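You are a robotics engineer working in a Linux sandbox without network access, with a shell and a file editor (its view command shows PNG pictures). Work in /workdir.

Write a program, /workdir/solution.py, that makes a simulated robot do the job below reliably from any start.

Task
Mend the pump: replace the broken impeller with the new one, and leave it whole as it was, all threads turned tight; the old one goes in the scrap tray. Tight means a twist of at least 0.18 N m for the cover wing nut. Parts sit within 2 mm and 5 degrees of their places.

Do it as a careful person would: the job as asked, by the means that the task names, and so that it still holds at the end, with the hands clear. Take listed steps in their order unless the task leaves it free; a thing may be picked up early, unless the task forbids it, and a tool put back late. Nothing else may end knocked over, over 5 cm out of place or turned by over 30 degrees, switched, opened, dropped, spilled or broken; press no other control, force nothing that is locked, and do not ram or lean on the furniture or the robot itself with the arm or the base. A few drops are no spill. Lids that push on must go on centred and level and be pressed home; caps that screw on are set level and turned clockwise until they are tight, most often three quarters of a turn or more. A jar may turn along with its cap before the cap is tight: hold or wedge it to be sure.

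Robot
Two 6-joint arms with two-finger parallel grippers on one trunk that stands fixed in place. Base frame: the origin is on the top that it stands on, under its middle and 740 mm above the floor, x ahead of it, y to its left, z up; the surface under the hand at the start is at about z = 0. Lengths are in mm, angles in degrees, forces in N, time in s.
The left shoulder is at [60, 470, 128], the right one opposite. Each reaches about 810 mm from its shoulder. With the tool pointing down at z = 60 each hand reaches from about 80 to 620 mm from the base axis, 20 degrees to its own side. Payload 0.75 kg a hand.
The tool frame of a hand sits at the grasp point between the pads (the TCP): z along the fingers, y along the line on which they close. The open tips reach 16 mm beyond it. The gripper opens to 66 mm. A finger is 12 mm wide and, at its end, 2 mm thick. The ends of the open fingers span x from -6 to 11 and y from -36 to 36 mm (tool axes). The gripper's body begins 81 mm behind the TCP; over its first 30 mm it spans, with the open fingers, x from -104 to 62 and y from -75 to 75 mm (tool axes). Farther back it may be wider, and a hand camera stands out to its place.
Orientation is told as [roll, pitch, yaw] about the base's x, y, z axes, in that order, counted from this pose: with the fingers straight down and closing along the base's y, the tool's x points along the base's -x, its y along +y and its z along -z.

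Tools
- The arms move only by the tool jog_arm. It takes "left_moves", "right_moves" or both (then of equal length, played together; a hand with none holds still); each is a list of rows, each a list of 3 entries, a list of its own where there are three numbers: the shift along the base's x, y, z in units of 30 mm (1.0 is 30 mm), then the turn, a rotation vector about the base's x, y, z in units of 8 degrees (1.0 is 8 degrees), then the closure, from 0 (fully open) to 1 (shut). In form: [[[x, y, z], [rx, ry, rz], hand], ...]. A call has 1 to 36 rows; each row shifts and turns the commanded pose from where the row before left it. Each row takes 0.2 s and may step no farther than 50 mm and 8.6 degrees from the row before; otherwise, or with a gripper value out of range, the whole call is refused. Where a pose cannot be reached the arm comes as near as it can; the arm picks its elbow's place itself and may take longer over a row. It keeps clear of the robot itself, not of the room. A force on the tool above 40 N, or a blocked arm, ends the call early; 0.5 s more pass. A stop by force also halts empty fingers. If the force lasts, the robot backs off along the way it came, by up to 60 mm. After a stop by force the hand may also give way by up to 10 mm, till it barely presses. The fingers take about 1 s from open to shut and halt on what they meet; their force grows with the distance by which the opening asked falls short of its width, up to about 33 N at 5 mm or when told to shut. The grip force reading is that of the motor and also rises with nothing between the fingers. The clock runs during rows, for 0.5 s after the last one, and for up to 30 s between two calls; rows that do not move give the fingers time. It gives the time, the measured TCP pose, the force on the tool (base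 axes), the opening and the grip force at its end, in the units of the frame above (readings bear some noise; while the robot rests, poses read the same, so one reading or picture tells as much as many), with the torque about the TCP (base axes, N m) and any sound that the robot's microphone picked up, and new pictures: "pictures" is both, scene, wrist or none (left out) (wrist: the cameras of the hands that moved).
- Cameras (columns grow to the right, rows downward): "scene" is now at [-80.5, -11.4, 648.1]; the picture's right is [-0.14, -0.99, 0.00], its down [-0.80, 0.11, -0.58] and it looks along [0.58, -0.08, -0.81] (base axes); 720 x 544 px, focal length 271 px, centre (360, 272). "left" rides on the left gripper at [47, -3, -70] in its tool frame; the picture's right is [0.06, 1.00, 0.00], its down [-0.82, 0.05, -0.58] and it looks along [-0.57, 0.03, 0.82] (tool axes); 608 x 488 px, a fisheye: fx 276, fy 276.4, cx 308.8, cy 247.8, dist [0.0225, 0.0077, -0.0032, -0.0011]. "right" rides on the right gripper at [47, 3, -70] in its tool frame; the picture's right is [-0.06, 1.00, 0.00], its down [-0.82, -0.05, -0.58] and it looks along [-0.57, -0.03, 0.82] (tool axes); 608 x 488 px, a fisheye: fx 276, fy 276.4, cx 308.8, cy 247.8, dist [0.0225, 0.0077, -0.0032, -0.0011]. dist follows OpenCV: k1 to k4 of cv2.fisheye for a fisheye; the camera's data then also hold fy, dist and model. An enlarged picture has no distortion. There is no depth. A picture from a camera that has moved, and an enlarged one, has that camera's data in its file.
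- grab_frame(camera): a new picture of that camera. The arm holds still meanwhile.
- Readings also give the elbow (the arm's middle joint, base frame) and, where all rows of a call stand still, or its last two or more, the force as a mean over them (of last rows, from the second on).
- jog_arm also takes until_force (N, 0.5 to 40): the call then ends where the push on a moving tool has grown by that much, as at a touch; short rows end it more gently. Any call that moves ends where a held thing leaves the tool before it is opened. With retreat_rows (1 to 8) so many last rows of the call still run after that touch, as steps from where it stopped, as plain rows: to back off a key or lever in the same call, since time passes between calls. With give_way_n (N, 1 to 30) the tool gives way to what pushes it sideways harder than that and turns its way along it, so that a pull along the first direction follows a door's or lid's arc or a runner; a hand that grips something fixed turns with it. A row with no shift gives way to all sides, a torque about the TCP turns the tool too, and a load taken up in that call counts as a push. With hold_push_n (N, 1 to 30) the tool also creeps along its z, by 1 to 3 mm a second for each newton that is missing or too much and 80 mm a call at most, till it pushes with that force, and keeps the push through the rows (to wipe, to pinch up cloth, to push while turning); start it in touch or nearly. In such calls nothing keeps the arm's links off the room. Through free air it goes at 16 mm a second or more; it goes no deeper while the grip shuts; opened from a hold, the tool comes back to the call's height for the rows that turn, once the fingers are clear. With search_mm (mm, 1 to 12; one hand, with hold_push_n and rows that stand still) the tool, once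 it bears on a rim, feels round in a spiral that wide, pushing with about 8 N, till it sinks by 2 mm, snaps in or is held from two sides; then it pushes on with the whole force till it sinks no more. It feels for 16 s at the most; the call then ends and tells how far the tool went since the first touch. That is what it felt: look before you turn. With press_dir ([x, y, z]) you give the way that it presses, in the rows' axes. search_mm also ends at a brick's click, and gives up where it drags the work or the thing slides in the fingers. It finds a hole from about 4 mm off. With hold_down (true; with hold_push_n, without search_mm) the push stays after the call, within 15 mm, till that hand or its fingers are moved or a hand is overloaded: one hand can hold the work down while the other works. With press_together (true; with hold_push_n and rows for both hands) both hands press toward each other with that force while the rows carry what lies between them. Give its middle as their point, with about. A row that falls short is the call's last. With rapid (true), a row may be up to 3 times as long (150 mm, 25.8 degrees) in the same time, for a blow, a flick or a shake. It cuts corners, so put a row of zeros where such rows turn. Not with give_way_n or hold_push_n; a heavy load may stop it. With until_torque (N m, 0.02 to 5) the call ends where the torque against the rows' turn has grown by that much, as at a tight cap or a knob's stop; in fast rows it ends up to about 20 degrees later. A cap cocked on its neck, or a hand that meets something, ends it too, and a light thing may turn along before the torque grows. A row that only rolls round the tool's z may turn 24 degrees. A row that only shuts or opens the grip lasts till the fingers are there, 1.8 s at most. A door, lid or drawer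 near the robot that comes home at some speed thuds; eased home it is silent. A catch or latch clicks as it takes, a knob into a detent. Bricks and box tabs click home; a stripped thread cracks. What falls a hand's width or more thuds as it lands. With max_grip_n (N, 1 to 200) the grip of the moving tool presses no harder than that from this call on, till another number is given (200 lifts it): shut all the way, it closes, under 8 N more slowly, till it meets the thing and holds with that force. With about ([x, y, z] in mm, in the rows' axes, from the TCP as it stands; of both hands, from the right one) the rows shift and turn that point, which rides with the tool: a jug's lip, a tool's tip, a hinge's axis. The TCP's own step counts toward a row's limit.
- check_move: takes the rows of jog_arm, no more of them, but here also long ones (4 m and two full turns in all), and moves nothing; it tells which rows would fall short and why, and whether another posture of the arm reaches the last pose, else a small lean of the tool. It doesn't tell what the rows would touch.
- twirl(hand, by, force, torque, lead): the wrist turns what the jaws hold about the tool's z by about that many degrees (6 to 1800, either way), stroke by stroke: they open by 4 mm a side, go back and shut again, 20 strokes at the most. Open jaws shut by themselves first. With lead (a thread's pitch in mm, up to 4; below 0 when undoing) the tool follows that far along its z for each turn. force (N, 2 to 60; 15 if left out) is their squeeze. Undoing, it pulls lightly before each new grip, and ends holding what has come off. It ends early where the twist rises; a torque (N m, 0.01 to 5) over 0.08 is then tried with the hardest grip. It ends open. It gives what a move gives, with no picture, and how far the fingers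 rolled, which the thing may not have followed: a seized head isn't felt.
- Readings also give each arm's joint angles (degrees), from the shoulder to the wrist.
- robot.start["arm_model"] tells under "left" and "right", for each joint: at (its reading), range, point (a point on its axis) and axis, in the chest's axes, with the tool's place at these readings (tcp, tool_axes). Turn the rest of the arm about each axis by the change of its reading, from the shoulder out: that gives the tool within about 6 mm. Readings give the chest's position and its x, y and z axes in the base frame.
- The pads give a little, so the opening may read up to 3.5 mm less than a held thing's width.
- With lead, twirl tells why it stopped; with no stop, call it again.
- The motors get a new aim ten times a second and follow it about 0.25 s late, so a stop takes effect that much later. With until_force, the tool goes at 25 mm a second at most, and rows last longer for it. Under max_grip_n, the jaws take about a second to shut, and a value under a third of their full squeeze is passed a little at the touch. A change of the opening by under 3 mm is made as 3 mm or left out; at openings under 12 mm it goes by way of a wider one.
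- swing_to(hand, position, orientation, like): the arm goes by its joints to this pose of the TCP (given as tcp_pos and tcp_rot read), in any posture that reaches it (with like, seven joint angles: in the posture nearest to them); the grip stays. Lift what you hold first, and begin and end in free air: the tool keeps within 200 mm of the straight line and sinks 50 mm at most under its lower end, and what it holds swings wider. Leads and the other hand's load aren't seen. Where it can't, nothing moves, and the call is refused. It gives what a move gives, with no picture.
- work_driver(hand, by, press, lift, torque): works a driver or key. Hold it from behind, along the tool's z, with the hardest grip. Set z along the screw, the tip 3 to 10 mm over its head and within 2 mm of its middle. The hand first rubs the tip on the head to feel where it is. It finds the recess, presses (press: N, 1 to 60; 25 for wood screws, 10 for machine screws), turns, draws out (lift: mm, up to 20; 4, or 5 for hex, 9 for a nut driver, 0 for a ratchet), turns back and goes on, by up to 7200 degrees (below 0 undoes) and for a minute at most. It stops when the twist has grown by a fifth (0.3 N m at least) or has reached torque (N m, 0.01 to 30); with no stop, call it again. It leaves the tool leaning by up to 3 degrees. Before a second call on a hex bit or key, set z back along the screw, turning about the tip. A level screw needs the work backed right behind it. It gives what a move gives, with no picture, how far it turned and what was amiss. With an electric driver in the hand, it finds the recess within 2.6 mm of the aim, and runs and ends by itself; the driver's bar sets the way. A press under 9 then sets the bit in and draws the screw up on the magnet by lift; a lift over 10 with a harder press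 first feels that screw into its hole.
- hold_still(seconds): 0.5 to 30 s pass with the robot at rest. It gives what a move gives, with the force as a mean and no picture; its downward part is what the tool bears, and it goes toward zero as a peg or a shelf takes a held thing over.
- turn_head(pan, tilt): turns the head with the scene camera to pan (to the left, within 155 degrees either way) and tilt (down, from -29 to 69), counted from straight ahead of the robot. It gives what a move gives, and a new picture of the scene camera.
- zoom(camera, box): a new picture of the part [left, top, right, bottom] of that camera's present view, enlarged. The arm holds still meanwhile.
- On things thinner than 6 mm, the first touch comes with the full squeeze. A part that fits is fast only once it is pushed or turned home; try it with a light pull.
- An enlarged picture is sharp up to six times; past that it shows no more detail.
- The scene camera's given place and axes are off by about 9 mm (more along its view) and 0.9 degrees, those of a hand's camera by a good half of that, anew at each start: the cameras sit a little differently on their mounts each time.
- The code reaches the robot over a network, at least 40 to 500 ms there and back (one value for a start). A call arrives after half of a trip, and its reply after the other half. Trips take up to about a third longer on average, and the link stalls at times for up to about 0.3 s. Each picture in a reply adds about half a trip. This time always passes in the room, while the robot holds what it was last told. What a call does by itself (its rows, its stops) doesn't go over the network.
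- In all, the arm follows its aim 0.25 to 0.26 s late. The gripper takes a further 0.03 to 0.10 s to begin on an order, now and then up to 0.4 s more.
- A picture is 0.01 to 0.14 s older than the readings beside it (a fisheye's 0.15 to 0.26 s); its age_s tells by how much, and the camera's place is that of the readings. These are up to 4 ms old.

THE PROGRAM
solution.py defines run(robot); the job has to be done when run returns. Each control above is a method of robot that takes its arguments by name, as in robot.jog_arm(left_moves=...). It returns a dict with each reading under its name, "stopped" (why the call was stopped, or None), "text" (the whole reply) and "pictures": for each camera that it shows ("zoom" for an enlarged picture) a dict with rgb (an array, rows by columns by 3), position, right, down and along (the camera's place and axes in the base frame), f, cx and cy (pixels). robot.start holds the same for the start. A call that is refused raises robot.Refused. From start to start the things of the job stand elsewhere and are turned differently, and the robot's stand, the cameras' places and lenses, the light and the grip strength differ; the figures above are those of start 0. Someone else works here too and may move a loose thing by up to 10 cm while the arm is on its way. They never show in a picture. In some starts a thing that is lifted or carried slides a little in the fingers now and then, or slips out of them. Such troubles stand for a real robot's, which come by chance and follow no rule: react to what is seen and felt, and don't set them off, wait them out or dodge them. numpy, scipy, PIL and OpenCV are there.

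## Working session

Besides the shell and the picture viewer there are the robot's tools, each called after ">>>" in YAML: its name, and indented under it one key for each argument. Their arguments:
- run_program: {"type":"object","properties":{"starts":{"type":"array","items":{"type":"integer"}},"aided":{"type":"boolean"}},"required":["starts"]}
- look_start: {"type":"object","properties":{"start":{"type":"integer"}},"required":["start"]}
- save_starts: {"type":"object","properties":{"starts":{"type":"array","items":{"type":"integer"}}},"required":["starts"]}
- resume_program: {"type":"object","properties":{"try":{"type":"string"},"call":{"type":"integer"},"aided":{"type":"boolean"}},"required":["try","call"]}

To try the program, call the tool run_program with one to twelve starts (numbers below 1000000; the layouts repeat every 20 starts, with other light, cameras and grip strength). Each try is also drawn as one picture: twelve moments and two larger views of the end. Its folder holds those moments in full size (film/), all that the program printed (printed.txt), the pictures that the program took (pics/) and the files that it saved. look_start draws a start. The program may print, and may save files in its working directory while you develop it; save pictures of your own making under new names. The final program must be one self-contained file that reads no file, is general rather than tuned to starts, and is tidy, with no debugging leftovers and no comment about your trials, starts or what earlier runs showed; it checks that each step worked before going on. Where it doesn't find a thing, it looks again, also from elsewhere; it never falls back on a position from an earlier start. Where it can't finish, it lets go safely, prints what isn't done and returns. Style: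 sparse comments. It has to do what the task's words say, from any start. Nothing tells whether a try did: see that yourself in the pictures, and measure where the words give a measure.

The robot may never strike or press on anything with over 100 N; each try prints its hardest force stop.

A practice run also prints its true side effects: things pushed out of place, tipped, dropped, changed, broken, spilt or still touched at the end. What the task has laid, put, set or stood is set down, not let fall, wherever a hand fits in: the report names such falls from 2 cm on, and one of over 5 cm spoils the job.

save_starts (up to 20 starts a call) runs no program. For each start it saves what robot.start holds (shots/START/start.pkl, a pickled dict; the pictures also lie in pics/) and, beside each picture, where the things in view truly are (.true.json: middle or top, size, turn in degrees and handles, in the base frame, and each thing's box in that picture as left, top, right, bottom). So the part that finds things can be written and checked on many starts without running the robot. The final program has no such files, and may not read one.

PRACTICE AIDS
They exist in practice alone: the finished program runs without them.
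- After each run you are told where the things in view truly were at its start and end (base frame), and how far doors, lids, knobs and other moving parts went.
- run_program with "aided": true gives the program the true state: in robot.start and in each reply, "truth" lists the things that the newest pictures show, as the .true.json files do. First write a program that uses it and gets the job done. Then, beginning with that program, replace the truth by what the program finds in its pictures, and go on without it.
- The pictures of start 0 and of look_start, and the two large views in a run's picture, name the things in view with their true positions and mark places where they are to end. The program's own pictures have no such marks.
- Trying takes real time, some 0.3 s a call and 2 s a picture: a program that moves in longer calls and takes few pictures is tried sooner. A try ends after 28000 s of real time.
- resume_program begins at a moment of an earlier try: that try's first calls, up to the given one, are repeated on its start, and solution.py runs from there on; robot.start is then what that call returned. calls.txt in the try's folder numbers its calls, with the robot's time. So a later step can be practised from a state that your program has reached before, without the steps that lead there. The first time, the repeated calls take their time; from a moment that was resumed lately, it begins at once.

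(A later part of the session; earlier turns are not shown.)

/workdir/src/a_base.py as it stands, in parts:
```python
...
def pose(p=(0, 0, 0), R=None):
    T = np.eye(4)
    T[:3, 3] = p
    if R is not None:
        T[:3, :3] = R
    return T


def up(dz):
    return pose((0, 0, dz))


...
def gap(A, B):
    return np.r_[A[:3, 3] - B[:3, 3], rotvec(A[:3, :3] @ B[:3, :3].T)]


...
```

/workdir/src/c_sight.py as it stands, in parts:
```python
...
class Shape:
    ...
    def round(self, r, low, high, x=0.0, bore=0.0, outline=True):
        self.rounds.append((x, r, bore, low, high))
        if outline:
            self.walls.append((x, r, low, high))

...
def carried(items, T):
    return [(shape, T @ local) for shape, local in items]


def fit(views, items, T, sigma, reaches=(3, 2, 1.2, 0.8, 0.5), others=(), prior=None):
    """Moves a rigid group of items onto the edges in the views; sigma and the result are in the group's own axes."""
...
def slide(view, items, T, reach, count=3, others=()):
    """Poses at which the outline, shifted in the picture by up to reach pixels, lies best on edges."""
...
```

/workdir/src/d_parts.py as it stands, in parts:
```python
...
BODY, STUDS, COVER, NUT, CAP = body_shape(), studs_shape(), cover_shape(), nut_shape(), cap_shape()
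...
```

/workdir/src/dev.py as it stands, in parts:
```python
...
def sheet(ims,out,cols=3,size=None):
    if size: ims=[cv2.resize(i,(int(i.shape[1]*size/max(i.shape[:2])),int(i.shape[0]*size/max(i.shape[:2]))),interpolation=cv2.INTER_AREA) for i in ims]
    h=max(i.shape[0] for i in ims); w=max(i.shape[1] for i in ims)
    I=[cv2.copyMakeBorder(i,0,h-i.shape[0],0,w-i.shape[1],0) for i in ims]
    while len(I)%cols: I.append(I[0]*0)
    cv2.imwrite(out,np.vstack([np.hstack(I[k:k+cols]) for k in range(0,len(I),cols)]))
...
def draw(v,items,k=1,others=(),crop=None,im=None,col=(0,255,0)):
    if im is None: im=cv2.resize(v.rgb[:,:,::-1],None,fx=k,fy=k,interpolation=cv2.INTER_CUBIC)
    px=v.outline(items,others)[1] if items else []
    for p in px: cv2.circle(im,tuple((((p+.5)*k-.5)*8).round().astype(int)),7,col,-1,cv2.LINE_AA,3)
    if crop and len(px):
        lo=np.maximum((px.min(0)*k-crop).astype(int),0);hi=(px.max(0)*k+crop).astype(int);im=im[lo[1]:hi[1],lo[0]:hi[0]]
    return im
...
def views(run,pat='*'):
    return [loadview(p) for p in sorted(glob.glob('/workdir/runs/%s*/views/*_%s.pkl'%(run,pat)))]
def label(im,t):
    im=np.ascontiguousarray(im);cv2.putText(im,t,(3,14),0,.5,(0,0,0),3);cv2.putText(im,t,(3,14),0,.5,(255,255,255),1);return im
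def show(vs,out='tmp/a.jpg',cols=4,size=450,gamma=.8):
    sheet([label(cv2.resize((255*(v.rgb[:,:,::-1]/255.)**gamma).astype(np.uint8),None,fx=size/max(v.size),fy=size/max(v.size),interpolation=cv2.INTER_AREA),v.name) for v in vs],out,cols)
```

```bash
cd /workdir; cat src/e_hand.py src/x_dev.py src/dev.py
```

```text
from b_arm import *
from d_parts import *


def camera_pose(picture):
    return pose(picture['position'], nearest_rotation(np.stack([picture[k] for k in ('right', 'down', 'along')], 1)))


def whitener(found, floor, about):
    """Weights for a fitted pose's error, with a least uncertainty that holds about the given point."""
    lever = np.eye(6)
    lever[:3, 3:] = np.radians(np.cross(about, np.eye(3)).T)
    spread = 4 * np.linalg.inv(found.information + 1e-4 * np.eye(6)) + lever @ np.diag(floor) ** 2 @ lever.T
    return np.linalg.cholesky(np.linalg.inv(spread)).T


class Hand(Arm):
    """An arm with its camera, calibrated on the fingers and on the pump."""

    def __init__(self, link, side):
        super().__init__(link, side)
        self.mount = self.given_mount = inv(self.reported) @ camera_pose(link.robot.start['pictures'][side])
        self.sightings, self.finger_sighting = [], None

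    def view(self, picture):
        return View(picture, self.tool() @ self.mount, [(finger_solids(self.width), self.tool())])

    def look(self):
        return self.view(self.link.call('grab_frame', camera=self.side)['pictures'][self.side])

    def peer(self, p, radius):
        """An enlarged view round a point."""
        view = self.view(self.link.robot.start['pictures'][self.side])
        box = zoom_box(view, p, radius)
        return self.view(self.link.call('zoom', camera=self.side, box=box)['pictures']['zoom'])

    def find_fingers(self, pictures):
        views = [View(picture, self.mount) for picture in pictures]
        items = [(finger_edges(self.width), pose())]
        starts = [pose()]
        if self.finger_sighting is None:
            points, _, normals = views[0].outline(items)
            shifts = np.array(list(itertools.product(np.arange(-22, 23, 2.0), repeat=3)))
            scores = sum(view.score(view.project(points + shifts[:, None]), normals, 5) for view in views)
            starts = [pose(shifts[k]) for k in best_few(scores, shifts, 4, 5)]
        found = max((fit(views, items, T, [9, 9, 9, 0.7, 0.7, 0.7]) for T in starts), key=lambda f: f.quality)
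        if found.quality > 0.6:
            self.finger_sighting = (inv(self.mount) @ found.T, whitener(found, [0.15, 0.1, 0.3, 0.1, 0.15, 0.4], [4, 0, 10]))
            self.mount = inv(found.T) @ self.mount
        return found

    def adjust(self, pump):
        """Fits the joints' zero points, the arm's foot and the camera's mount to all sightings."""
        def unpack(x):
            return x[:6], x[6:9], self.given_mount @ nudge(x[9:])

        def errors(x):
            offsets, base, mount = unpack(x)
            out = [x / ([3] * 6 + [15, 15, 2] + [7] * 3 + [0.6] * 3)]
            if self.finger_sighting:
                out.append(self.finger_sighting[1] @ gap(inv(mount @ self.finger_sighting[0]), np.eye(4)))
            for q, seen, weight in self.sightings:
                out.append(weight @ gap(inv(pose(base) @ self.chain.forward(q + offsets) @ mount @ seen) @ pump, np.eye(4)))
            return np.concatenate(out)

        solved = least_squares(errors, np.zeros(15), loss='soft_l1', f_scale=2)
        self.offsets, self.base, self.mount = unpack(solved.x)
        return float(np.sqrt(np.mean(solved.fun[15:] ** 2)))

    def calibrate(self, items, pump):
        middle, pictures = apply(pump, [0, 0, 110]), []
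        bearing = self.bearing(middle)
        for yaw, out, aside, height in ((0, 0, 0, 105), (-65, 0, 14, 95), (-130, -6, -8, 95), (-40, -16, 0, 130),
                                        (20, 12, 0, 85), (65, 0, -14, 95), (130, -6, 8, 95), (90, -8, 14, 100)):
            axis = rz(bearing) @ rot([aside, out, 0]) @ [0, 0, 1]
            for back in np.arange(0, 0.5, 0.04):
                d = unit(axis - back * rz(bearing)[:, 0])
                spec = tool_spec(pose(middle + height * d, turn_onto([0, 0, 1], d) @ rz(bearing + yaw) @ DOWN), bearing + yaw)
                if self.reaches(spec, 12):
                    break
            self.go(spec, spin=18, rest=2)
            pictures.append(self.link.call('grab_frame', camera=self.side)['pictures'][self.side])
            if self.finger_sighting is None or len(pictures) == 8:
                self.find_fingers(pictures)
            view = self.view(pictures[-1])
            starts = slide(view, items, pump, 36 if self.sightings else 76, 2 if self.sightings else 5)
            found = max((fit([view], items, T, [30, 30, 30, 6, 6, 6], (6, 4, 3, 2, 1.2, 0.8, 0.5)) for T in starts + [pump]),
                        key=lambda f: f.quality)
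            if found.quality > 0.62:
                self.sightings.append((self.q, inv(view.T) @ found.T, whitener(found, [0.25] * 3 + [0.1] * 3, [0, 0, 100])))
            misfit = self.adjust(pump)
            note(self.side, 'cal', round(found.quality, 2), gap(found.T @ up(100), pump @ up(100)), round(misfit, 2))
        note(self.side, self.offsets, self.base, gap(inv(self.given_mount) @ self.mount, np.eye(4)))
        return len(self.sightings) >= 5 and misfit < 2.5


def zoom_box(view, p, radius):
    half = np.clip(radius * view.scale(p), view.size[0] / 12, view.size[1] / 2 - 1)
    half = np.array([half * (view.size[0] / view.size[1] if view.dist is None else 1), half])
    middle = np.clip(view.project(p), half, view.size - half - 1)
    return [int(v) for v in (*(middle - half), *(middle + half))]


class Link:
    def __init__(self, robot):
        self.robot = robot
        self.hands = {side: Hand(self, side) for side in ('left', 'right')}

    def call(self, name, **arguments):
        reply = getattr(self.robot, name)(**arguments)
        for side, hand in self.hands.items():
            if side + '_tcp_pos' in reply:
                hand.read(reply)
        return reply
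import pickle, os, time
np.set_printoptions(suppress=True, linewidth=200, precision=2)
DEV = dict(n=0, t=0.0, views=[], truth=None)


def note(*a):
    with open('log.txt', 'a') as f:
        print('[%d %.0f]' % (DEV['n'], DEV['t']), *a, file=f)


class Spy:
    def __init__(self, robot, start=None):
        self._robot, self.start = robot, start or robot.start

    def __getstate__(self):
        return {'start': self.start}

    def __getattr__(self, name):
        if name.startswith('_'):
        thing = getattr(self._robot, name)
        if name == 'Refused':
            return thing

        def call(**k):
            DEV['n'] += 1
            r = thing(**k)
            DEV['t'] = r.get('t', DEV['t'])
            DEV['last'] = r
            if r.get('truth'):
                DEV['truth'] = r['truth']
            if r.get('stopped'):
                note('STOPPED', name, r['stopped'])
            for key in r:
                if 'sound' in key and r[key]:
                    note('SOUND', r[key])
            return r
        return call


def keep(tag, view, **extra):
    os.makedirs('views', exist_ok=True)
    d = dict(view.__dict__)
    d.pop('image'), d.pop('_maps')
    d['blinds'] = [(s.__dict__, T) for s, T in d['blinds']]
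    pickle.dump((d, extra, DEV['truth']), open('views/%04d_%s.pkl' % (DEV['n'], tag), 'wb'))
    return view


class _P(pickle.Pickler):
    def persistent_id(self, o):
        if isinstance(o, type) and globals().get(o.__name__) is o and o.__module__ == Spy.__module__:
            return o.__name__


class _U(pickle.Unpickler):
    def persistent_load(self, name):
        return globals()[name]


def checkpoint(tag, state):
    _P(open('ck_%s.pkl' % tag, 'wb'), 2).dump((DEV['n'], state))
    note('CHECKPOINT', tag)


def restore(path):
    DEV['n'], state = _U(open(path, 'rb')).load()
    return state
import json,glob,pickle,numpy as np,cv2,os
def loadpic(path):
    d=json.load(open(path[:-4]+'.json'))
    for k in ('position','right','down','along','dist'):
        if k in d: d[k]=np.array(d[k],float)
    d['rgb']=cv2.imread(path)[:,:,::-1].copy()
    return d
def sheet(ims,out,cols=3,size=None):
    if size: ims=[cv2.resize(i,(int(i.shape[1]*size/max(i.shape[:2])),int(i.shape[0]*size/max(i.shape[:2]))),interpolation=cv2.INTER_AREA) for i in ims]
    h=max(i.shape[0] for i in ims); w=max(i.shape[1] for i in ims)
    I=[cv2.copyMakeBorder(i,0,h-i.shape[0],0,w-i.shape[1],0) for i in ims]
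    while len(I)%cols: I.append(I[0]*0)
    cv2.imwrite(out,np.vstack([np.hstack(I[k:k+cols]) for k in range(0,len(I),cols)]))
def refine(builder,G,keys,views,Ts,masks,iters=3,Rs=(3,2),R=2.5,verbose=True):
    import vis0 as V
    from scipy.spatial.transform import Rotation as Rot
    G=dict(G)
    for it in range(iters):
        m=builder(G);ms=[builder({**G,k:G[k]+1e-4}) for k in keys];H=np.eye(len(keys))*1e-1;b=np.zeros(len(keys));gs=[]
        for j,(v,mask) in enumerate(zip(views,masks)):
            T,info=V.fit(v,m,Ts[j],Rs,mask);Ts[j]=T;gs.append(info['good']);eye=V.inv(T)[:3,3]
            PA=m.edges(eye)[0];from scipy.spatial import cKDTree
            idx=cKDTree(PA).query(info['P'])[1];P,tg,n,w,r=[info[k] for k in ('P','tg','n','w','r')]
            res=lambda T,P:((v.proj(V.app(T,P))-tg)*n).sum(1)
            def pts(mm):
                Q=mm.edges(eye)[0]
                return Q[idx] if len(Q)==len(PA) else P
            Jg=np.stack([(res(T,pts(mm))-r)/1e-4 for mm in ms],1)
            Jp=np.stack([(res(T@V.pose(e[:3]*1e-4,Rot.from_rotvec(e[3:]*1e-4).as_matrix()),P)-r)/1e-4 for e in np.eye(6)],1)
            W=w/(1+(r/.5)**2);A=np.linalg.inv(Jp.T@(Jp*W[:,None])+np.eye(6)*1e-3);B=Jg.T@(Jp*W[:,None])
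            H+=Jg.T@(Jg*W[:,None])-B@A@B.T;b+=Jg.T@(W*r)-B@A@(Jp.T@(W*r))
        d=-np.linalg.solve(H,b)
        for k,x in zip(keys,d): G[k]+=x
        if verbose: print(np.round(np.mean(gs),3),{k:round(float(G[k]),2) for k in keys})
    return G
def plot(series,w=600,h=300,title=''):
    im=np.full((h,w,3),255,np.uint8);cols=[(0,0,0),(0,0,255),(0,160,0),(255,0,0),(200,0,200),(0,160,200),(200,160,0),(120,120,120)]
    S=[(np.arange(len(s)),np.asarray(s,float)) if not isinstance(s,tuple) else s for s in series]
    lo=min(s[1].min() for s in S);hi=max(s[1].max() for s in S)+1e-6;x0=min(s[0].min() for s in S);x1=max(s[0].max() for s in S)+1e-6
    Y=lambda y:h-10-(y-lo)/(hi-lo)*(h-30);st=10**np.floor(np.log10((hi-lo)/2.5));st*=2 if (hi-lo)/st>12 else 1
    for y in np.arange(np.ceil(lo/st)*st,hi,st):
        cv2.line(im,(40,int(Y(y))),(w,int(Y(y))),(220,220,220));cv2.putText(im,'%g'%round(y,3),(0,int(Y(y))+4),0,.4,(0,0,0))
    for (x,y),c in zip(S,cols*3):
        P=np.c_[45+(x-x0)/(x1-x0)*(w-55),Y(y)].astype(np.int32);cv2.polylines(im,[P],False,c,1,cv2.LINE_AA)
        for p in P: cv2.circle(im,tuple(map(int,p)),2,c,-1)
    cv2.putText(im,title,(50,13),0,.5,(0,0,0));return im
def draw(v,items,k=1,others=(),crop=None,im=None,col=(0,255,0)):
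    if im is None: im=cv2.resize(v.rgb[:,:,::-1],None,fx=k,fy=k,interpolation=cv2.INTER_CUBIC)
    px=v.outline(items,others)[1] if items else []
    for p in px: cv2.circle(im,tuple((((p+.5)*k-.5)*8).round().astype(int)),7,col,-1,cv2.LINE_AA,3)
    if crop and len(px):
        lo=np.maximum((px.min(0)*k-crop).astype(int),0);hi=(px.max(0)*k+crop).astype(int);im=im[lo[1]:hi[1],lo[0]:hi[0]]
    return im
def refine2(G,keys,obs,iters=4,reach=(1.5,1,.7,.5),prior=3.,show=True):
    """obs: dicts with views, build(G)->items, T, sigma, others"""
    import c_sight as S
    from scipy.spatial import cKDTree
    G=dict(G);G0=dict(G)
    for it in range(iters):
        rc=reach[min(it,len(reach)-1)];H=np.eye(len(keys))/prior**2;b=np.array([G[k]-G0[k] for k in keys])/prior**2;qs=[]
        for o in obs:
            items=o['build'](G);alts=[o['build']({**G,k:G[k]+1e-4}) for k in keys];o.setdefault('T0',o['T'])
            f=S.fit(o['views'],items,o['T'],o['sigma'],(rc,rc),o.get('others',()),o['T0']);T=o['T']=f.T;qs.append(f.quality);o['q']=f.quality
            n=len(keys);HH=np.zeros((n+6,n+6));bb=np.zeros(n+6);HH[n:,n:]=np.diag(1/np.array(o['sigma'],float)**2)
            bb[n:]=HH[n:,n:]@S.gap(S.inv(o['T0'])@T,np.eye(4))
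            for v in o['views']:
                P,uv,nn=v.outline(S.carried(items,T),o.get('others',()))
                if len(P)<6: continue
                span=max(2,rc*v.scale(P.mean(0)));d,w=v.match(uv,nn,span);tg=uv+d[:,None]*nn
                allp=lambda its:np.vstack([S.apply(L,s.edges(S.apply(S.inv(L),v.T[:3,3]))[0]) for s,L in S.carried(its,T)])
                A=allp(items);idx=cKDTree(A).query(P)[1];res=lambda Q:((v.project(Q)-tg)*nn).sum(1);r=res(P);J=[]
                for al in alts:
                    B=allp(al);J.append((res(B[idx])-r)/1e-4 if len(B)==len(A) else r*0)
                for e in np.eye(6): J.append((res(S.apply(T@S.nudge(e*1e-4)@S.inv(T),P))-r)/1e-4)
                J=np.array(J).T;W=16*w/(span**2+16*r**2);HH+=J.T@(J*W[:,None]);bb+=J.T@(W*r)
            K=HH[:n,n:]@np.linalg.inv(HH[n:,n:]);H+=HH[:n,:n]-K@HH[n:,:n];b+=bb[:n]-K@bb[n:]
        for k,x in zip(keys,-np.linalg.solve(H,b)): G[k]+=x
    sd=np.sqrt(np.diag(np.linalg.inv(H)))
    if show: print(np.round(np.mean(qs),3),' '.join('%s=%.2f(%.2f)'%(k,G[k],s) for k,s in zip(keys,sd)))
    return G
def loadview(path):
    import c_sight as S
    d,extra,truth=pickle.load(open(path,'rb'));v=S.View.__new__(S.View);v.__dict__.update(d);v._maps={}
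    v.image=cv2.GaussianBlur(np.sqrt(v.rgb.astype(np.float32)+8)*16,(0,0),.8);B=[]
    for sd,T in v.blinds:
        s=S.Shape(1);s.__dict__.update(sd);B.append((s,T))
    v.blinds=B;v.extra=extra;v.truth=truth;v.name=os.path.basename(path)[:-4];return v
def views(run,pat='*'):
    return [loadview(p) for p in sorted(glob.glob('/workdir/runs/%s*/views/*_%s.pkl'%(run,pat)))]
def label(im,t):
    im=np.ascontiguousarray(im);cv2.putText(im,t,(3,14),0,.5,(0,0,0),3);cv2.putText(im,t,(3,14),0,.5,(255,255,255),1);return im
def show(vs,out='tmp/a.jpg',cols=4,size=450,gamma=.8):
    sheet([label(cv2.resize((255*(v.rgb[:,:,::-1]/255.)**gamma).astype(np.uint8),None,fx=size/max(v.size),fy=size/max(v.size),interpolation=cv2.INTER_AREA),v.name) for v in vs],out,cols)
```

```bash
cd /workdir; cat tmp/lib1.py tmp/e14.py; cat runs/017_start3/log.txt | cut -c1-220
```

```text
def see(a,shape,T,sigma,tag,radius=30,others=(),reaches=(2,1.2,.8,.5),**k):
    v=keep(tag,a.peer(apply(T,[0,0,10]),radius),tool=a.tool(),T=T,**k);f=fit([v],[(shape,pose())],T,sigma,reaches,others);return f
def unscrew(L,a,W,k,verbose):
    T=W@pose((60*k,0,110));p=T[:3,3];b=a.bearing(p);y0=b-90+wrap(heading(W)-(b-90),180);y0=np.clip(y0,b-166,b-14)
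    a.jaws(46);a.go([p[0],p[1],200,0,0,y0],[p[0],p[1],150,0,0,y0],spin=18,rest=2)
    f=see(a,NUT,T,[2,2,.5,.3,.3,10],'nut');note('nut',f.quality,gap(f.T,T));T=f.T;p=f.p
    g=np.r_[p-rz(y0)@[-.8,0,0]+[0,0,17],0,0,y0];a.settle(g+[0,0,23,0,0,0],within=(1,3,1,2));a.go(g,pace=8);note(a.settle(g,within=(.6,1,1,2)),a.trims)
    for n in range(24):
        a.roll(180,0);w=a.width;e=a.spec()-g
        if n>=11:
            z=a.spec()[2];a.bear([0,0,10]);dz=a.spec()[2]-z;note('pull',dz,a.force)
            if dz>6: break
            a.bear([0,0,0],1)
        a.roll(-180,46);g[2]+=.5;e2=a.spec()-g;T=T@upright((0,0,.5),0)
        if n>=11 or n%4==3:
            f=see(a,NUT,T,[1,1,1,.3,.3,10],'turn');note('seen',f.quality,gap(inv(W)@f.T,pose((60*k,0,110))))
        a.settle(g,within=(1.1,1.3,1,3));note(n,w,e,e2,a.trims)
    s=a.spec();a.go(s+[0,0,45,0,0,0],pace=12,rest=2);note('width',a.width)
    H=inv(tool_pose(g))@T;f=see(a,NUT,a.tool()@H,[1.5,.5,1.5,3,3,10],'inhand');H=inv(a.tool())@f.T;note('inhand',f.quality,gap(H,pose(R=DOWN)))
    return H
def setdown(a,H,xy,w,shape):
    b=a.bearing(xy);h=H[2,3];s=a.spec();g=np.array([xy[0],xy[1],h,0,0,b])
    a.go([s[0],s[1],200,0,0,s[5]],[xy[0],xy[1],200,0,0,b],g+[0,0,14,0,0,0],spin=18);a.go(g-[0,0,3,0,0,0],pace=6,learn=False);note('down',a.spec()-g,a.force)
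    T=a.tool()@H;a.held=a.q.copy();a.bear([0,0,0],1);note('eased',a.spec()-g,a.force)
    a.jaws(w);note('open',a.spec()-g);a.go(a.spec()+[0,0,45,0,0,0],pace=12,rest=2)
    f=see(a,shape,upright(T[:3,3]*[1,1,0],heading(T)),[2,2,1.5,.3,.3,10],'laid',30 if shape is NUT else 80);note('laid',f.quality,f.p,T[:3,3]);a.go(np.r_[xy,200,0,0,b]);return f.T

def survey(a,W,tag,z,zc,r,leans=((0,0,0),(60,14,0),(-60,0,14),(120,-12,-8))):
    p=W[:3,3];b=a.bearing(p)
    for yaw,lx,ly in leans:
        R=rot([lx,ly,0])@rz(b+yaw);c=p+[0,0,zc]+R@[25,0,z-zc];s=np.r_[c,lx,ly,b+yaw]
        while not a.reaches(s,5): s[:2]-=5*rz(b)[:2,0]
        a.go(s,spin=18,rest=2);keep(tag+'w',a.look(),W=W);keep(tag,a.peer(p+[0,0,zc],r),W=W)
def grab(a,T,shape,h,w,yaw,e=3,force=200):
    p=T[:3,3];g=np.r_[p+rz(yaw)@[e,0,0]+[0,0,h+15.5],0,0,yaw];a.jaws(w)
    a.go(g+[0,0,35,0,0,0],spin=18);a.settle(g+[0,0,35,0,0,0],within=(1,3,1,2));a.go(g,pace=8);note(a.settle(g,within=(.7,1,1,2)),a.trims,a.spec()-g)
    r=a.jaws(0,1,max_grip_n=force);note('grip',a.width,r[a.side+'_grasp_force'],a.spec()-g);return inv(a.tool())@T

OPEN=[(BODY,pose()),(STUDS,pose())]
def pumpfit(a,W,items=OPEN,tag='pump'):
    v=keep(tag,a.look(),W=W,tool=a.tool());f=fit([v],items,W,[4,4,1,.3,.3,3]);note('pump',f.quality,gap(f.T@up(100),W@up(100)));return f.T

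def brace_plan(h,W):
    c=W[:3,3];best=None
    for side in np.arange(-24,25,4.):
        b=h.bearing(c);n=rz(b)[:,1];u=rz(b)[:,0];p=c+side*n-u*np.sqrt(41**2-side**2)
        loc=apply(inv(W),p);lever=min(1-abs(loc[0])/80,1-abs(loc[1])/60)
        studs=apply(W,[[60,0,0],[-60,0,0]])-p;clear=min(abs(s@n) if s@u<10 else 99 for s in studs)
        if clear>21 and (best is None or lever-abs(side)/200>best[0]): best=(lever-abs(side)/200,p)
    return best[1]+[0,0,105]
def brace_q(h,p,tip=(11.5,0,4)):
    def res(x):
        T=h.tool(np.r_[x[:3],0,x[3],-h.offsets[5]-h.offsets[3]]);return np.r_[apply(T,tip)-p,200*(T[2,2]+np.sin(np.radians(13)))]
    x=least_squares(res,[h.sign*h.bearing(p),-20,120,-40]).x;return np.r_[x[:3],0,x[3],-h.offsets[5]-h.offsets[3]]
def jpath(q0,q1,step=5):
    n=int(np.abs(q1-q0).max()/step)+1;return [q0+(q1-q0)*k/n for k in range(1,n+1)]
def run(robot):
    L,W,N1,N2,C,S=restore('/workdir/runs/014_start3/ck_screen.pkl');L.robot._robot=robot
    a=L.hands['right'];h=L.hands['left'];p=W[:3,3];b=a.bearing(p);y0=b+wrap(h.bearing(p)-b)
    a.go([p[0],p[1],150,0,0,y0],spin=18,rest=2);W=pumpfit(a,W)
    c=brace_plan(h,W);u=rz(h.bearing(c))[:,0];h.jaws(0);tip=(11.5,0,4)
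    q2=brace_q(h,c-u*60+[0,0,70]);q1=brace_q(h,c+[0,0,25]);q0=brace_q(h,c);note(h.q,q2,q1,q0)
    def scene(tag):
        sc=View(robot_start['pictures']['scene'],camera_pose(robot_start['pictures']['scene']))
        r=L.call('zoom',camera='scene',box=zoom_box(sc,p+[0,60,150],230));keep(tag,View(r['pictures']['zoom'],sc.T))
    robot_start=L.robot.start
    P=jpath(h.q,q2)
    for k in range(0,len(P),7):
        h.follow(P[k:k+7],learn=False);note('to',P[k:k+7][-1],h.q,DEV['last']['text'][:150] if 0 else '')
    h.follow(jpath(h.q,q1,2));note(h.q-q1,apply(h.tool(),tip)-c);keep('holder',h.look(),W=W);scene('s1')
    h.follow(jpath(h.q,brace_q(h,c-[0,0,4]),1),learn=False);note('touch',h.q-q0,apply(h.tool(),tip)-c,h.force)
    h.held=h.q.copy();lead=h.effort([0,0,-24],tip);h.drive([h.held+lead*k/4 for k in (1,2,3,4,4)]);note('press',lead,apply(h.tool(),tip)-c,h.force)
    W=pumpfit(a,W)
    H=grab(a,W@up(84),CAP,3,28,y0,e=2);s0=a.spec();scene('s2');note(h.force)
    for F in (10,14,17,20,23,26,29,32):
        r=a.bear([0,0,F],1);note('pull',F,a.spec()-s0,a.force,a.width,'|',apply(h.tool(),tip)-c,h.force)
        if a.spec()[2]-s0[2]>10: break
    keep('pull',a.look(),W=W,tool=a.tool());scene('s3')
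    print(open('log.txt').read())
    if a.spec()[2]-s0[2]<20: return
    a.held=a.q.copy();a.go(np.r_[s0[:2],170,0,0,y0],rest=2)
    h.drive([h.held+lead*k/3 for k in (2,1,0)]);h.follow(jpath(h.q,q1,2)+jpath(q1,q2),learn=False);h.follow(jpath(h.q,h.solve([260,330,220,0,0,-30],[0,0,85,0,90,0])));note(h.spec(),h.q)
    keep('capheldz',a.peer(apply(a.tool()@H,[0,0,10]),25),W=W,tool=a.tool())
    K=setdown(a,H,(130,-30),34,NUT)
    survey(a,K,'caplaid',70,10,20,((0,0,0),(70,24,0)))
    survey(a,W,'shaft',160,85,32,((0,0,0),(60,14,0),(-60,0,14)))
    checkpoint('cap',(L,W,N1,N2,C,S,K));y0=b
    a.go([p[0],p[1],150,0,0,y0],spin=18,rest=2);W=pumpfit(a,W)
    H=grab(a,W@up(60),CAP,16,26,y0);keep('oldheld',a.look(),W=W,tool=a.tool())
    for dz in (8,15,40):
        a.go(a.spec()+[0,0,dz,0,0,0],pace=8,rest=2);note('lift',a.spec(),a.force,a.width)
    keep('oldheldz',a.peer(apply(a.tool()@H,[0,0,10]),35),W=W,tool=a.tool())
    O=setdown(a,H,(410,10),34,NUT)
    survey(a,O,'oldlaid',85,10,35,((0,0,0),(70,24,0)))
    survey(a,W,'empty',160,80,32,((0,0,0),(60,14,0),(-60,0,14)))
    N=upright((369,-256,4),-89)
    survey(a,N,'new',85,10,35,((0,0,0),(70,24,0),(-50,0,20)))
    checkpoint('old',(L,W,N1,N2,C,S,K,O))
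    print(open('log.txt').read()[-1500:])
[237 400] pump 0.7821782178217822 [ 0.18 -0.16 -0.33  0.07  0.2  -0.17]
[238 402] [ 34.16 -23.38 113.18   1.49  88.69  35.3 ] [ 66.07 -10.65 142.74   0.   -29.2    1.43] [ 66.01   6.72 133.61   0.   -37.45   1.43] [ 65.96  11.16 134.49   0.   -42.76   1.43]
[239 404] to [ 43.47 -19.67 121.8    1.06  54.3   25.42] [ 43.22 -18.87 122.33   1.08  54.78  25.11] 
[240 407] to [ 52.78 -15.95 130.42   0.62  19.92  15.54] [ 52.66 -15.23 131.12   0.39  20.31  15.28] 
[241 409] to [ 62.08 -12.24 139.04   0.19 -14.47   5.66] [ 61.8  -11.75 139.61  -1.11 -13.49   6.39] 
[242 410] to [ 66.07 -10.65 142.74   0.   -29.2    1.43] [ 66.08 -10.02 143.5   -0.29 -28.59   1.21] 
[243 413] [-0.18  0.58  1.29 -0.62  0.38  0.3 ] [-2.58  6.65 10.17]
[246 416] touch [ 0.05  0.54 -0.09  0.42 -0.9  -0.37] [ 0.97 -0.83 -0.92] [-1.6  7.   4.6]
[247 417] STOPPED jog_arm stopped in row 5 (left hand): the force on the tool passed its limit at 53 N (the readings are from after the stop); the commanded pose is now the measured one
[247 417] press [ 0.    6.45  2.36 -0.1  10.47 -0.02] [ 2.52 -0.34 -0.89] [ 0.7 -0.1  1.8]
[248 417] pump 0.7120786516853933 [-0.01 -0.05 -0.01  0.1  -0.03  0.04]
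[255 426] 1.0647190004195692 3 [-0.04 -0.74  0.27  0.1  -0.48 -0.01]
[256 427] grip 16.6 32.9 [ 0.07 -0.42  0.58  0.22 -0.52 -0.01]
[257 427] [0.32 0.66 1.23]
[258 428] pull 10 [0.1  0.45 0.5  0.11 0.01 0.03] [ -2.75  -5.58 -16.37] 16.6 | [ 1.67 -0.94 -0.41] [0.02 0.56 1.33]
[259 430] pull 14 [ 0.99  1.47  1.68  0.33 -0.17  0.03] [ -1.31  -2.83 -20.27] 16.6 | [ 1.67 -1.05 -0.11] [0.28 0.79 1.9 ]
[260 431] pull 17 [ 1.19  2.09  3.12  0.49 -0.22  0.03] [  1.32   3.17 -22.23] 16.6 | [ 1.84 -1.23  0.6 ] [0.11 0.52 2.81]
[261 432] pull 20 [ 2.07  2.51  3.94  0.66 -0.38  0.02] [  4.62   8.22 -23.54] 16.6 | [ 2.03 -1.26  1.  ] [0.3 1.  3. ]
[262 433] pull 23 [ 5.13  7.06 55.87  6.12 -2.97 -0.08] [  1.7    2.58 -16.65] 16.6 | [ 2.12 -1.3   1.53] [-0.17  0.86  2.13]
[268 444] [257.35 325.8  221.04  -1.91   0.16 -30.72] [ 34.33 -22.77 114.03   3.28  87.67   4.03]
[271 451] down [-0.31  1.26 -0.73  1.23 -0.17 -0.49] [ -1.3 -13.7   7.4]
[272 452] eased [-0.21  3.61 -0.4   2.27 -0.3  -0.65] [1.06 7.49 5.91]
[273 453] open [-0.14  3.63 -0.7   2.36 -0.34 -0.69]
[275 455] laid 0.16666666666666666 [129.28 -30.62   1.8 ] [129.43 -30.73  -0.78]
[291 470] CHECKPOINT cap
[293 472] pump 0.2562893081761006 [ 0.1  -0.01 -0.75  0.12 -0.12  0.82]
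[307 488] 8.896197042817136 10 [ 0.43  0.28  8.9   0.61 -0.56 -0.16]
[308 489] STOPPED jog_arm stopped in row 1 (right hand): the force on the tool passed its limit at 49 N (the readings are from after the stop); the commanded pose is now the measured one
[308 489] grip 13.5 0.1 [ 6.58 -2.12  9.12  0.63 -0.79 -0.22]
[310 491] lift [277.46  -8.61 108.14   0.54  -0.77  65.34] [ -4.31  -9.32 -19.32] 5.7
[311 492] lift [277.72  -7.2  122.66   0.51  -0.75  65.57] [ -4.52  -8.92 -19.41] 5.7
[312 495] lift [279.32  -3.69 156.98  -0.27  -0.37  65.98] [-10.05 -20.03 -20.  ] 5.7
[315 501] STOPPED jog_arm stopped in row 9 (right hand): the force on the tool passed its limit at 40 N (the readings are from after the stop); the commanded pose is now the measured one
[315 501] down [  1.92 -18.53  62.44   3.34  -3.72  -0.9 ] [ 9.9 14.2  8.4]
[316 502] eased [  1.93 -18.52  62.46   3.36  -3.74  -0.9 ] [10.43 13.27  8.14]
[317 504] open [  3.7  -19.59  61.47   3.35  -3.86  -1.09]
[319 505] laid 0.08152173913043478 [406.08  -5.6    0.06] [406.15  -5.4   62.09]
[321 509] STOPPED jog_arm stopped in row 5 (right hand): the force on the tool passed its limit at 45 N (the readings are from after the stop); the commanded pose is now the measured one
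[344 528] CHECKPOINT old
```

```bash
cd /workdir; ls runs/017_start3/views runs/017_start3/; sed -n 255,312p runs/017_start3/calls.txt | cut -c1-200
```

```text
runs/017_start3/:
calls.txt
ck_cap.pkl
ck_old.pkl
film
film.png
log.txt
pics
printed.txt
solution.py
views

runs/017_start3/views:
0237_pump.pkl
0244_holder.pkl
0245_s1.pkl
0248_pump.pkl
0257_s2.pkl
0263_pull.pkl
0264_s3.pkl
0269_capheldz.pkl
0275_laid.pkl
0278_caplaidw.pkl
0279_caplaid.pkl
0281_caplaidw.pkl
0282_caplaid.pkl
0284_shaftw.pkl
0285_shaft.pkl
0287_shaftw.pkl
0288_shaft.pkl
0290_shaftw.pkl
0291_shaft.pkl
0293_pump.pkl
0309_oldheld.pkl
0313_oldheldz.pkl
0319_laid.pkl
0322_oldlaidw.pkl
0323_oldlaid.pkl
0325_oldlaidw.pkl
0326_oldlaid.pkl
0328_emptyw.pkl
0329_empty.pkl
0331_emptyw.pkl
0332_empty.pkl
0334_emptyw.pkl
0335_empty.pkl
0337_neww.pkl
0338_new.pkl
0340_neww.pkl
0341_new.pkl
0343_neww.pkl
0344_new.pkl
255 425.6 s jog_arm
256 426.9 s jog_arm
257 427.0 s zoom
258 428.3 s jog_arm
259 429.6 s jog_arm
260 430.8 s jog_arm
261 432.1 s jog_arm
262 433.4 s jog_arm
263 433.6 s grab_frame
264 433.8 s zoom
265 435.3 s jog_arm
266 436.8 s jog_arm
267 438.8 s jog_arm
268 444.5 s jog_arm
269 444.6 s zoom
270 449.2 s jog_arm
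271 450.8 s jog_arm
272 452.1 s jog_arm
273 453.3 s jog_arm
274 455.1 s jog_arm
275 455.4 s zoom
276 457.3 s jog_arm
277 459.4 s jog_arm
278 459.5 s grab_frame
279 459.7 s zoom
280 461.8 s jog_arm
281 462.0 s grab_frame
282 462.2 s zoom
283 464.9 s jog_arm
284 465.1 s grab_frame
285 465.3 s zoom
286 467.2 s jog_arm
287 467.4 s grab_frame
288 467.6 s zoom
289 470.1 s jog_arm
290 470.3 s grab_frame
291 470.5 s zoom
292 472.4 s jog_arm
293 472.6 s grab_frame
294 473.8 s jog_arm
295 474.8 s jog_arm
296 475.9 s jog_arm
297 477.7 s jog_arm
298 478.7 s jog_arm
299 479.8 s jog_arm
300 480.9 s jog_arm
301 481.9 s jog_arm
302 483.0 s jog_arm
303 484.1 s jog_arm
304 485.1 s jog_arm
305 486.2 s jog_arm
306 487.2 s jog_arm
307 488.3 s jog_arm
308 489.4 s jog_arm
309 489.5 s grab_frame
310 491.1 s jog_arm
311 492.5 s jog_arm
312 494.8 s jog_arm
```

```bash
cd /workdir; cat > tmp/v.py <<'E'
import sys;sys.path.insert(0,'src')
from dev import *
vs=[v for v in views('017') if 269<=int(v.name[:4])<=309]
print([v.name for v in vs])
show(vs[:16],'tmp/a.jpg',4,420)
E
python3 tmp/v.py
```

```text
['0269_capheldz', '0275_laid', '0278_caplaidw', '0279_caplaid', '0281_caplaidw', '0282_caplaid', '0284_shaftw', '0285_shaft', '0287_shaftw', '0288_shaft', '0290_shaftw', '0291_shaft', '0293_pump', '0309_oldheld']
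```

View /workdir/tmp/a.jpg

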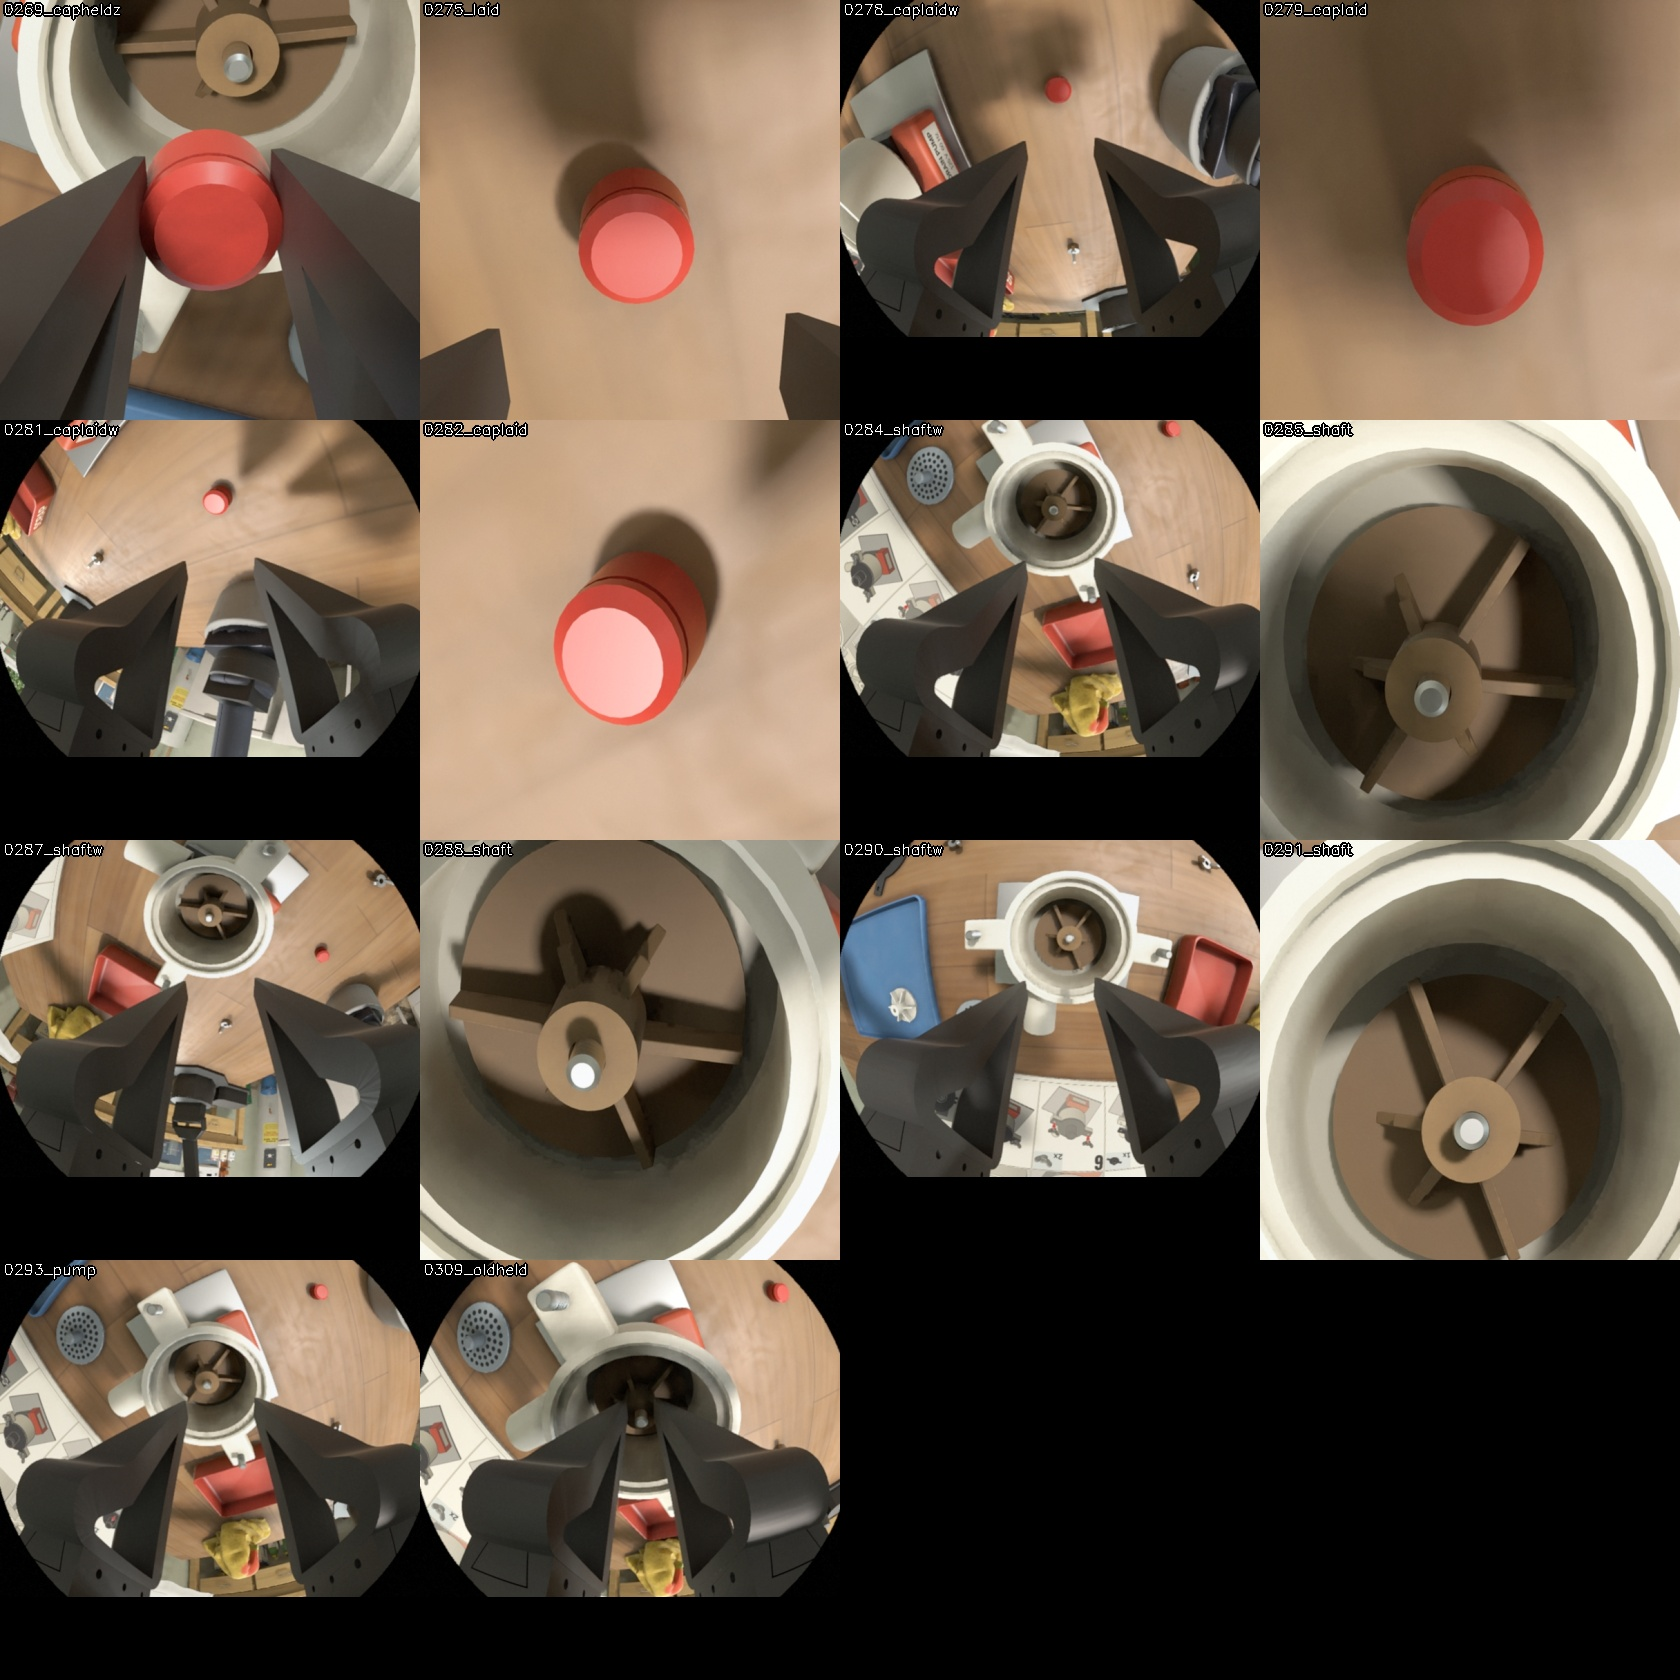

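```bash
cd /workdir; cat > tmp/v.py <<'E'
import sys;sys.path.insert(0,'src')
from dev import *
from e_hand import *
np.set_printoptions(suppress=True,precision=2,linewidth=200)
OPEN=[(BODY,pose()),(STUDS,pose())]
ims=[]
for v in views('017'):
    if v.name[:4] in ('0248','0263','0284','0287','0290','0293'):
        W=v.extra['W']
        st=slide(v,OPEN,W,60,4)
        f=max((fit([v],OPEN,T,[30,30,2,.5,.5,8],(6,4,3,2,1.2,.8,.5)) for T in st+[W]),key=lambda f:f.quality)
        print(v.name,round(f.quality,2),gap(f.T@up(100),W@up(100)))
        ims.append(label(draw(v,carried(OPEN,W),1),v.name))
sheet(ims,'tmp/a.jpg',3)
E
python3 tmp/v.py
```

```text
0248_pump 0.72 [-0.01 -0.06 -0.01  0.11 -0.03  0.04]
0263_pull 0.7 [7.61 1.56 0.21 0.07 0.12 2.75]
0284_shaftw 0.79 [ 7.92  1.32 -0.12 -0.22 -0.    2.69]
0287_shaftw 0.84 [ 7.84  1.08 -0.14 -0.25 -0.08  2.52]
0290_shaftw 0.8 [ 8.26  1.66  0.57 -0.15  0.06  2.68]
0293_pump 0.82 [ 7.88  1.29 -0.09 -0.16  0.03  2.7 ]
```

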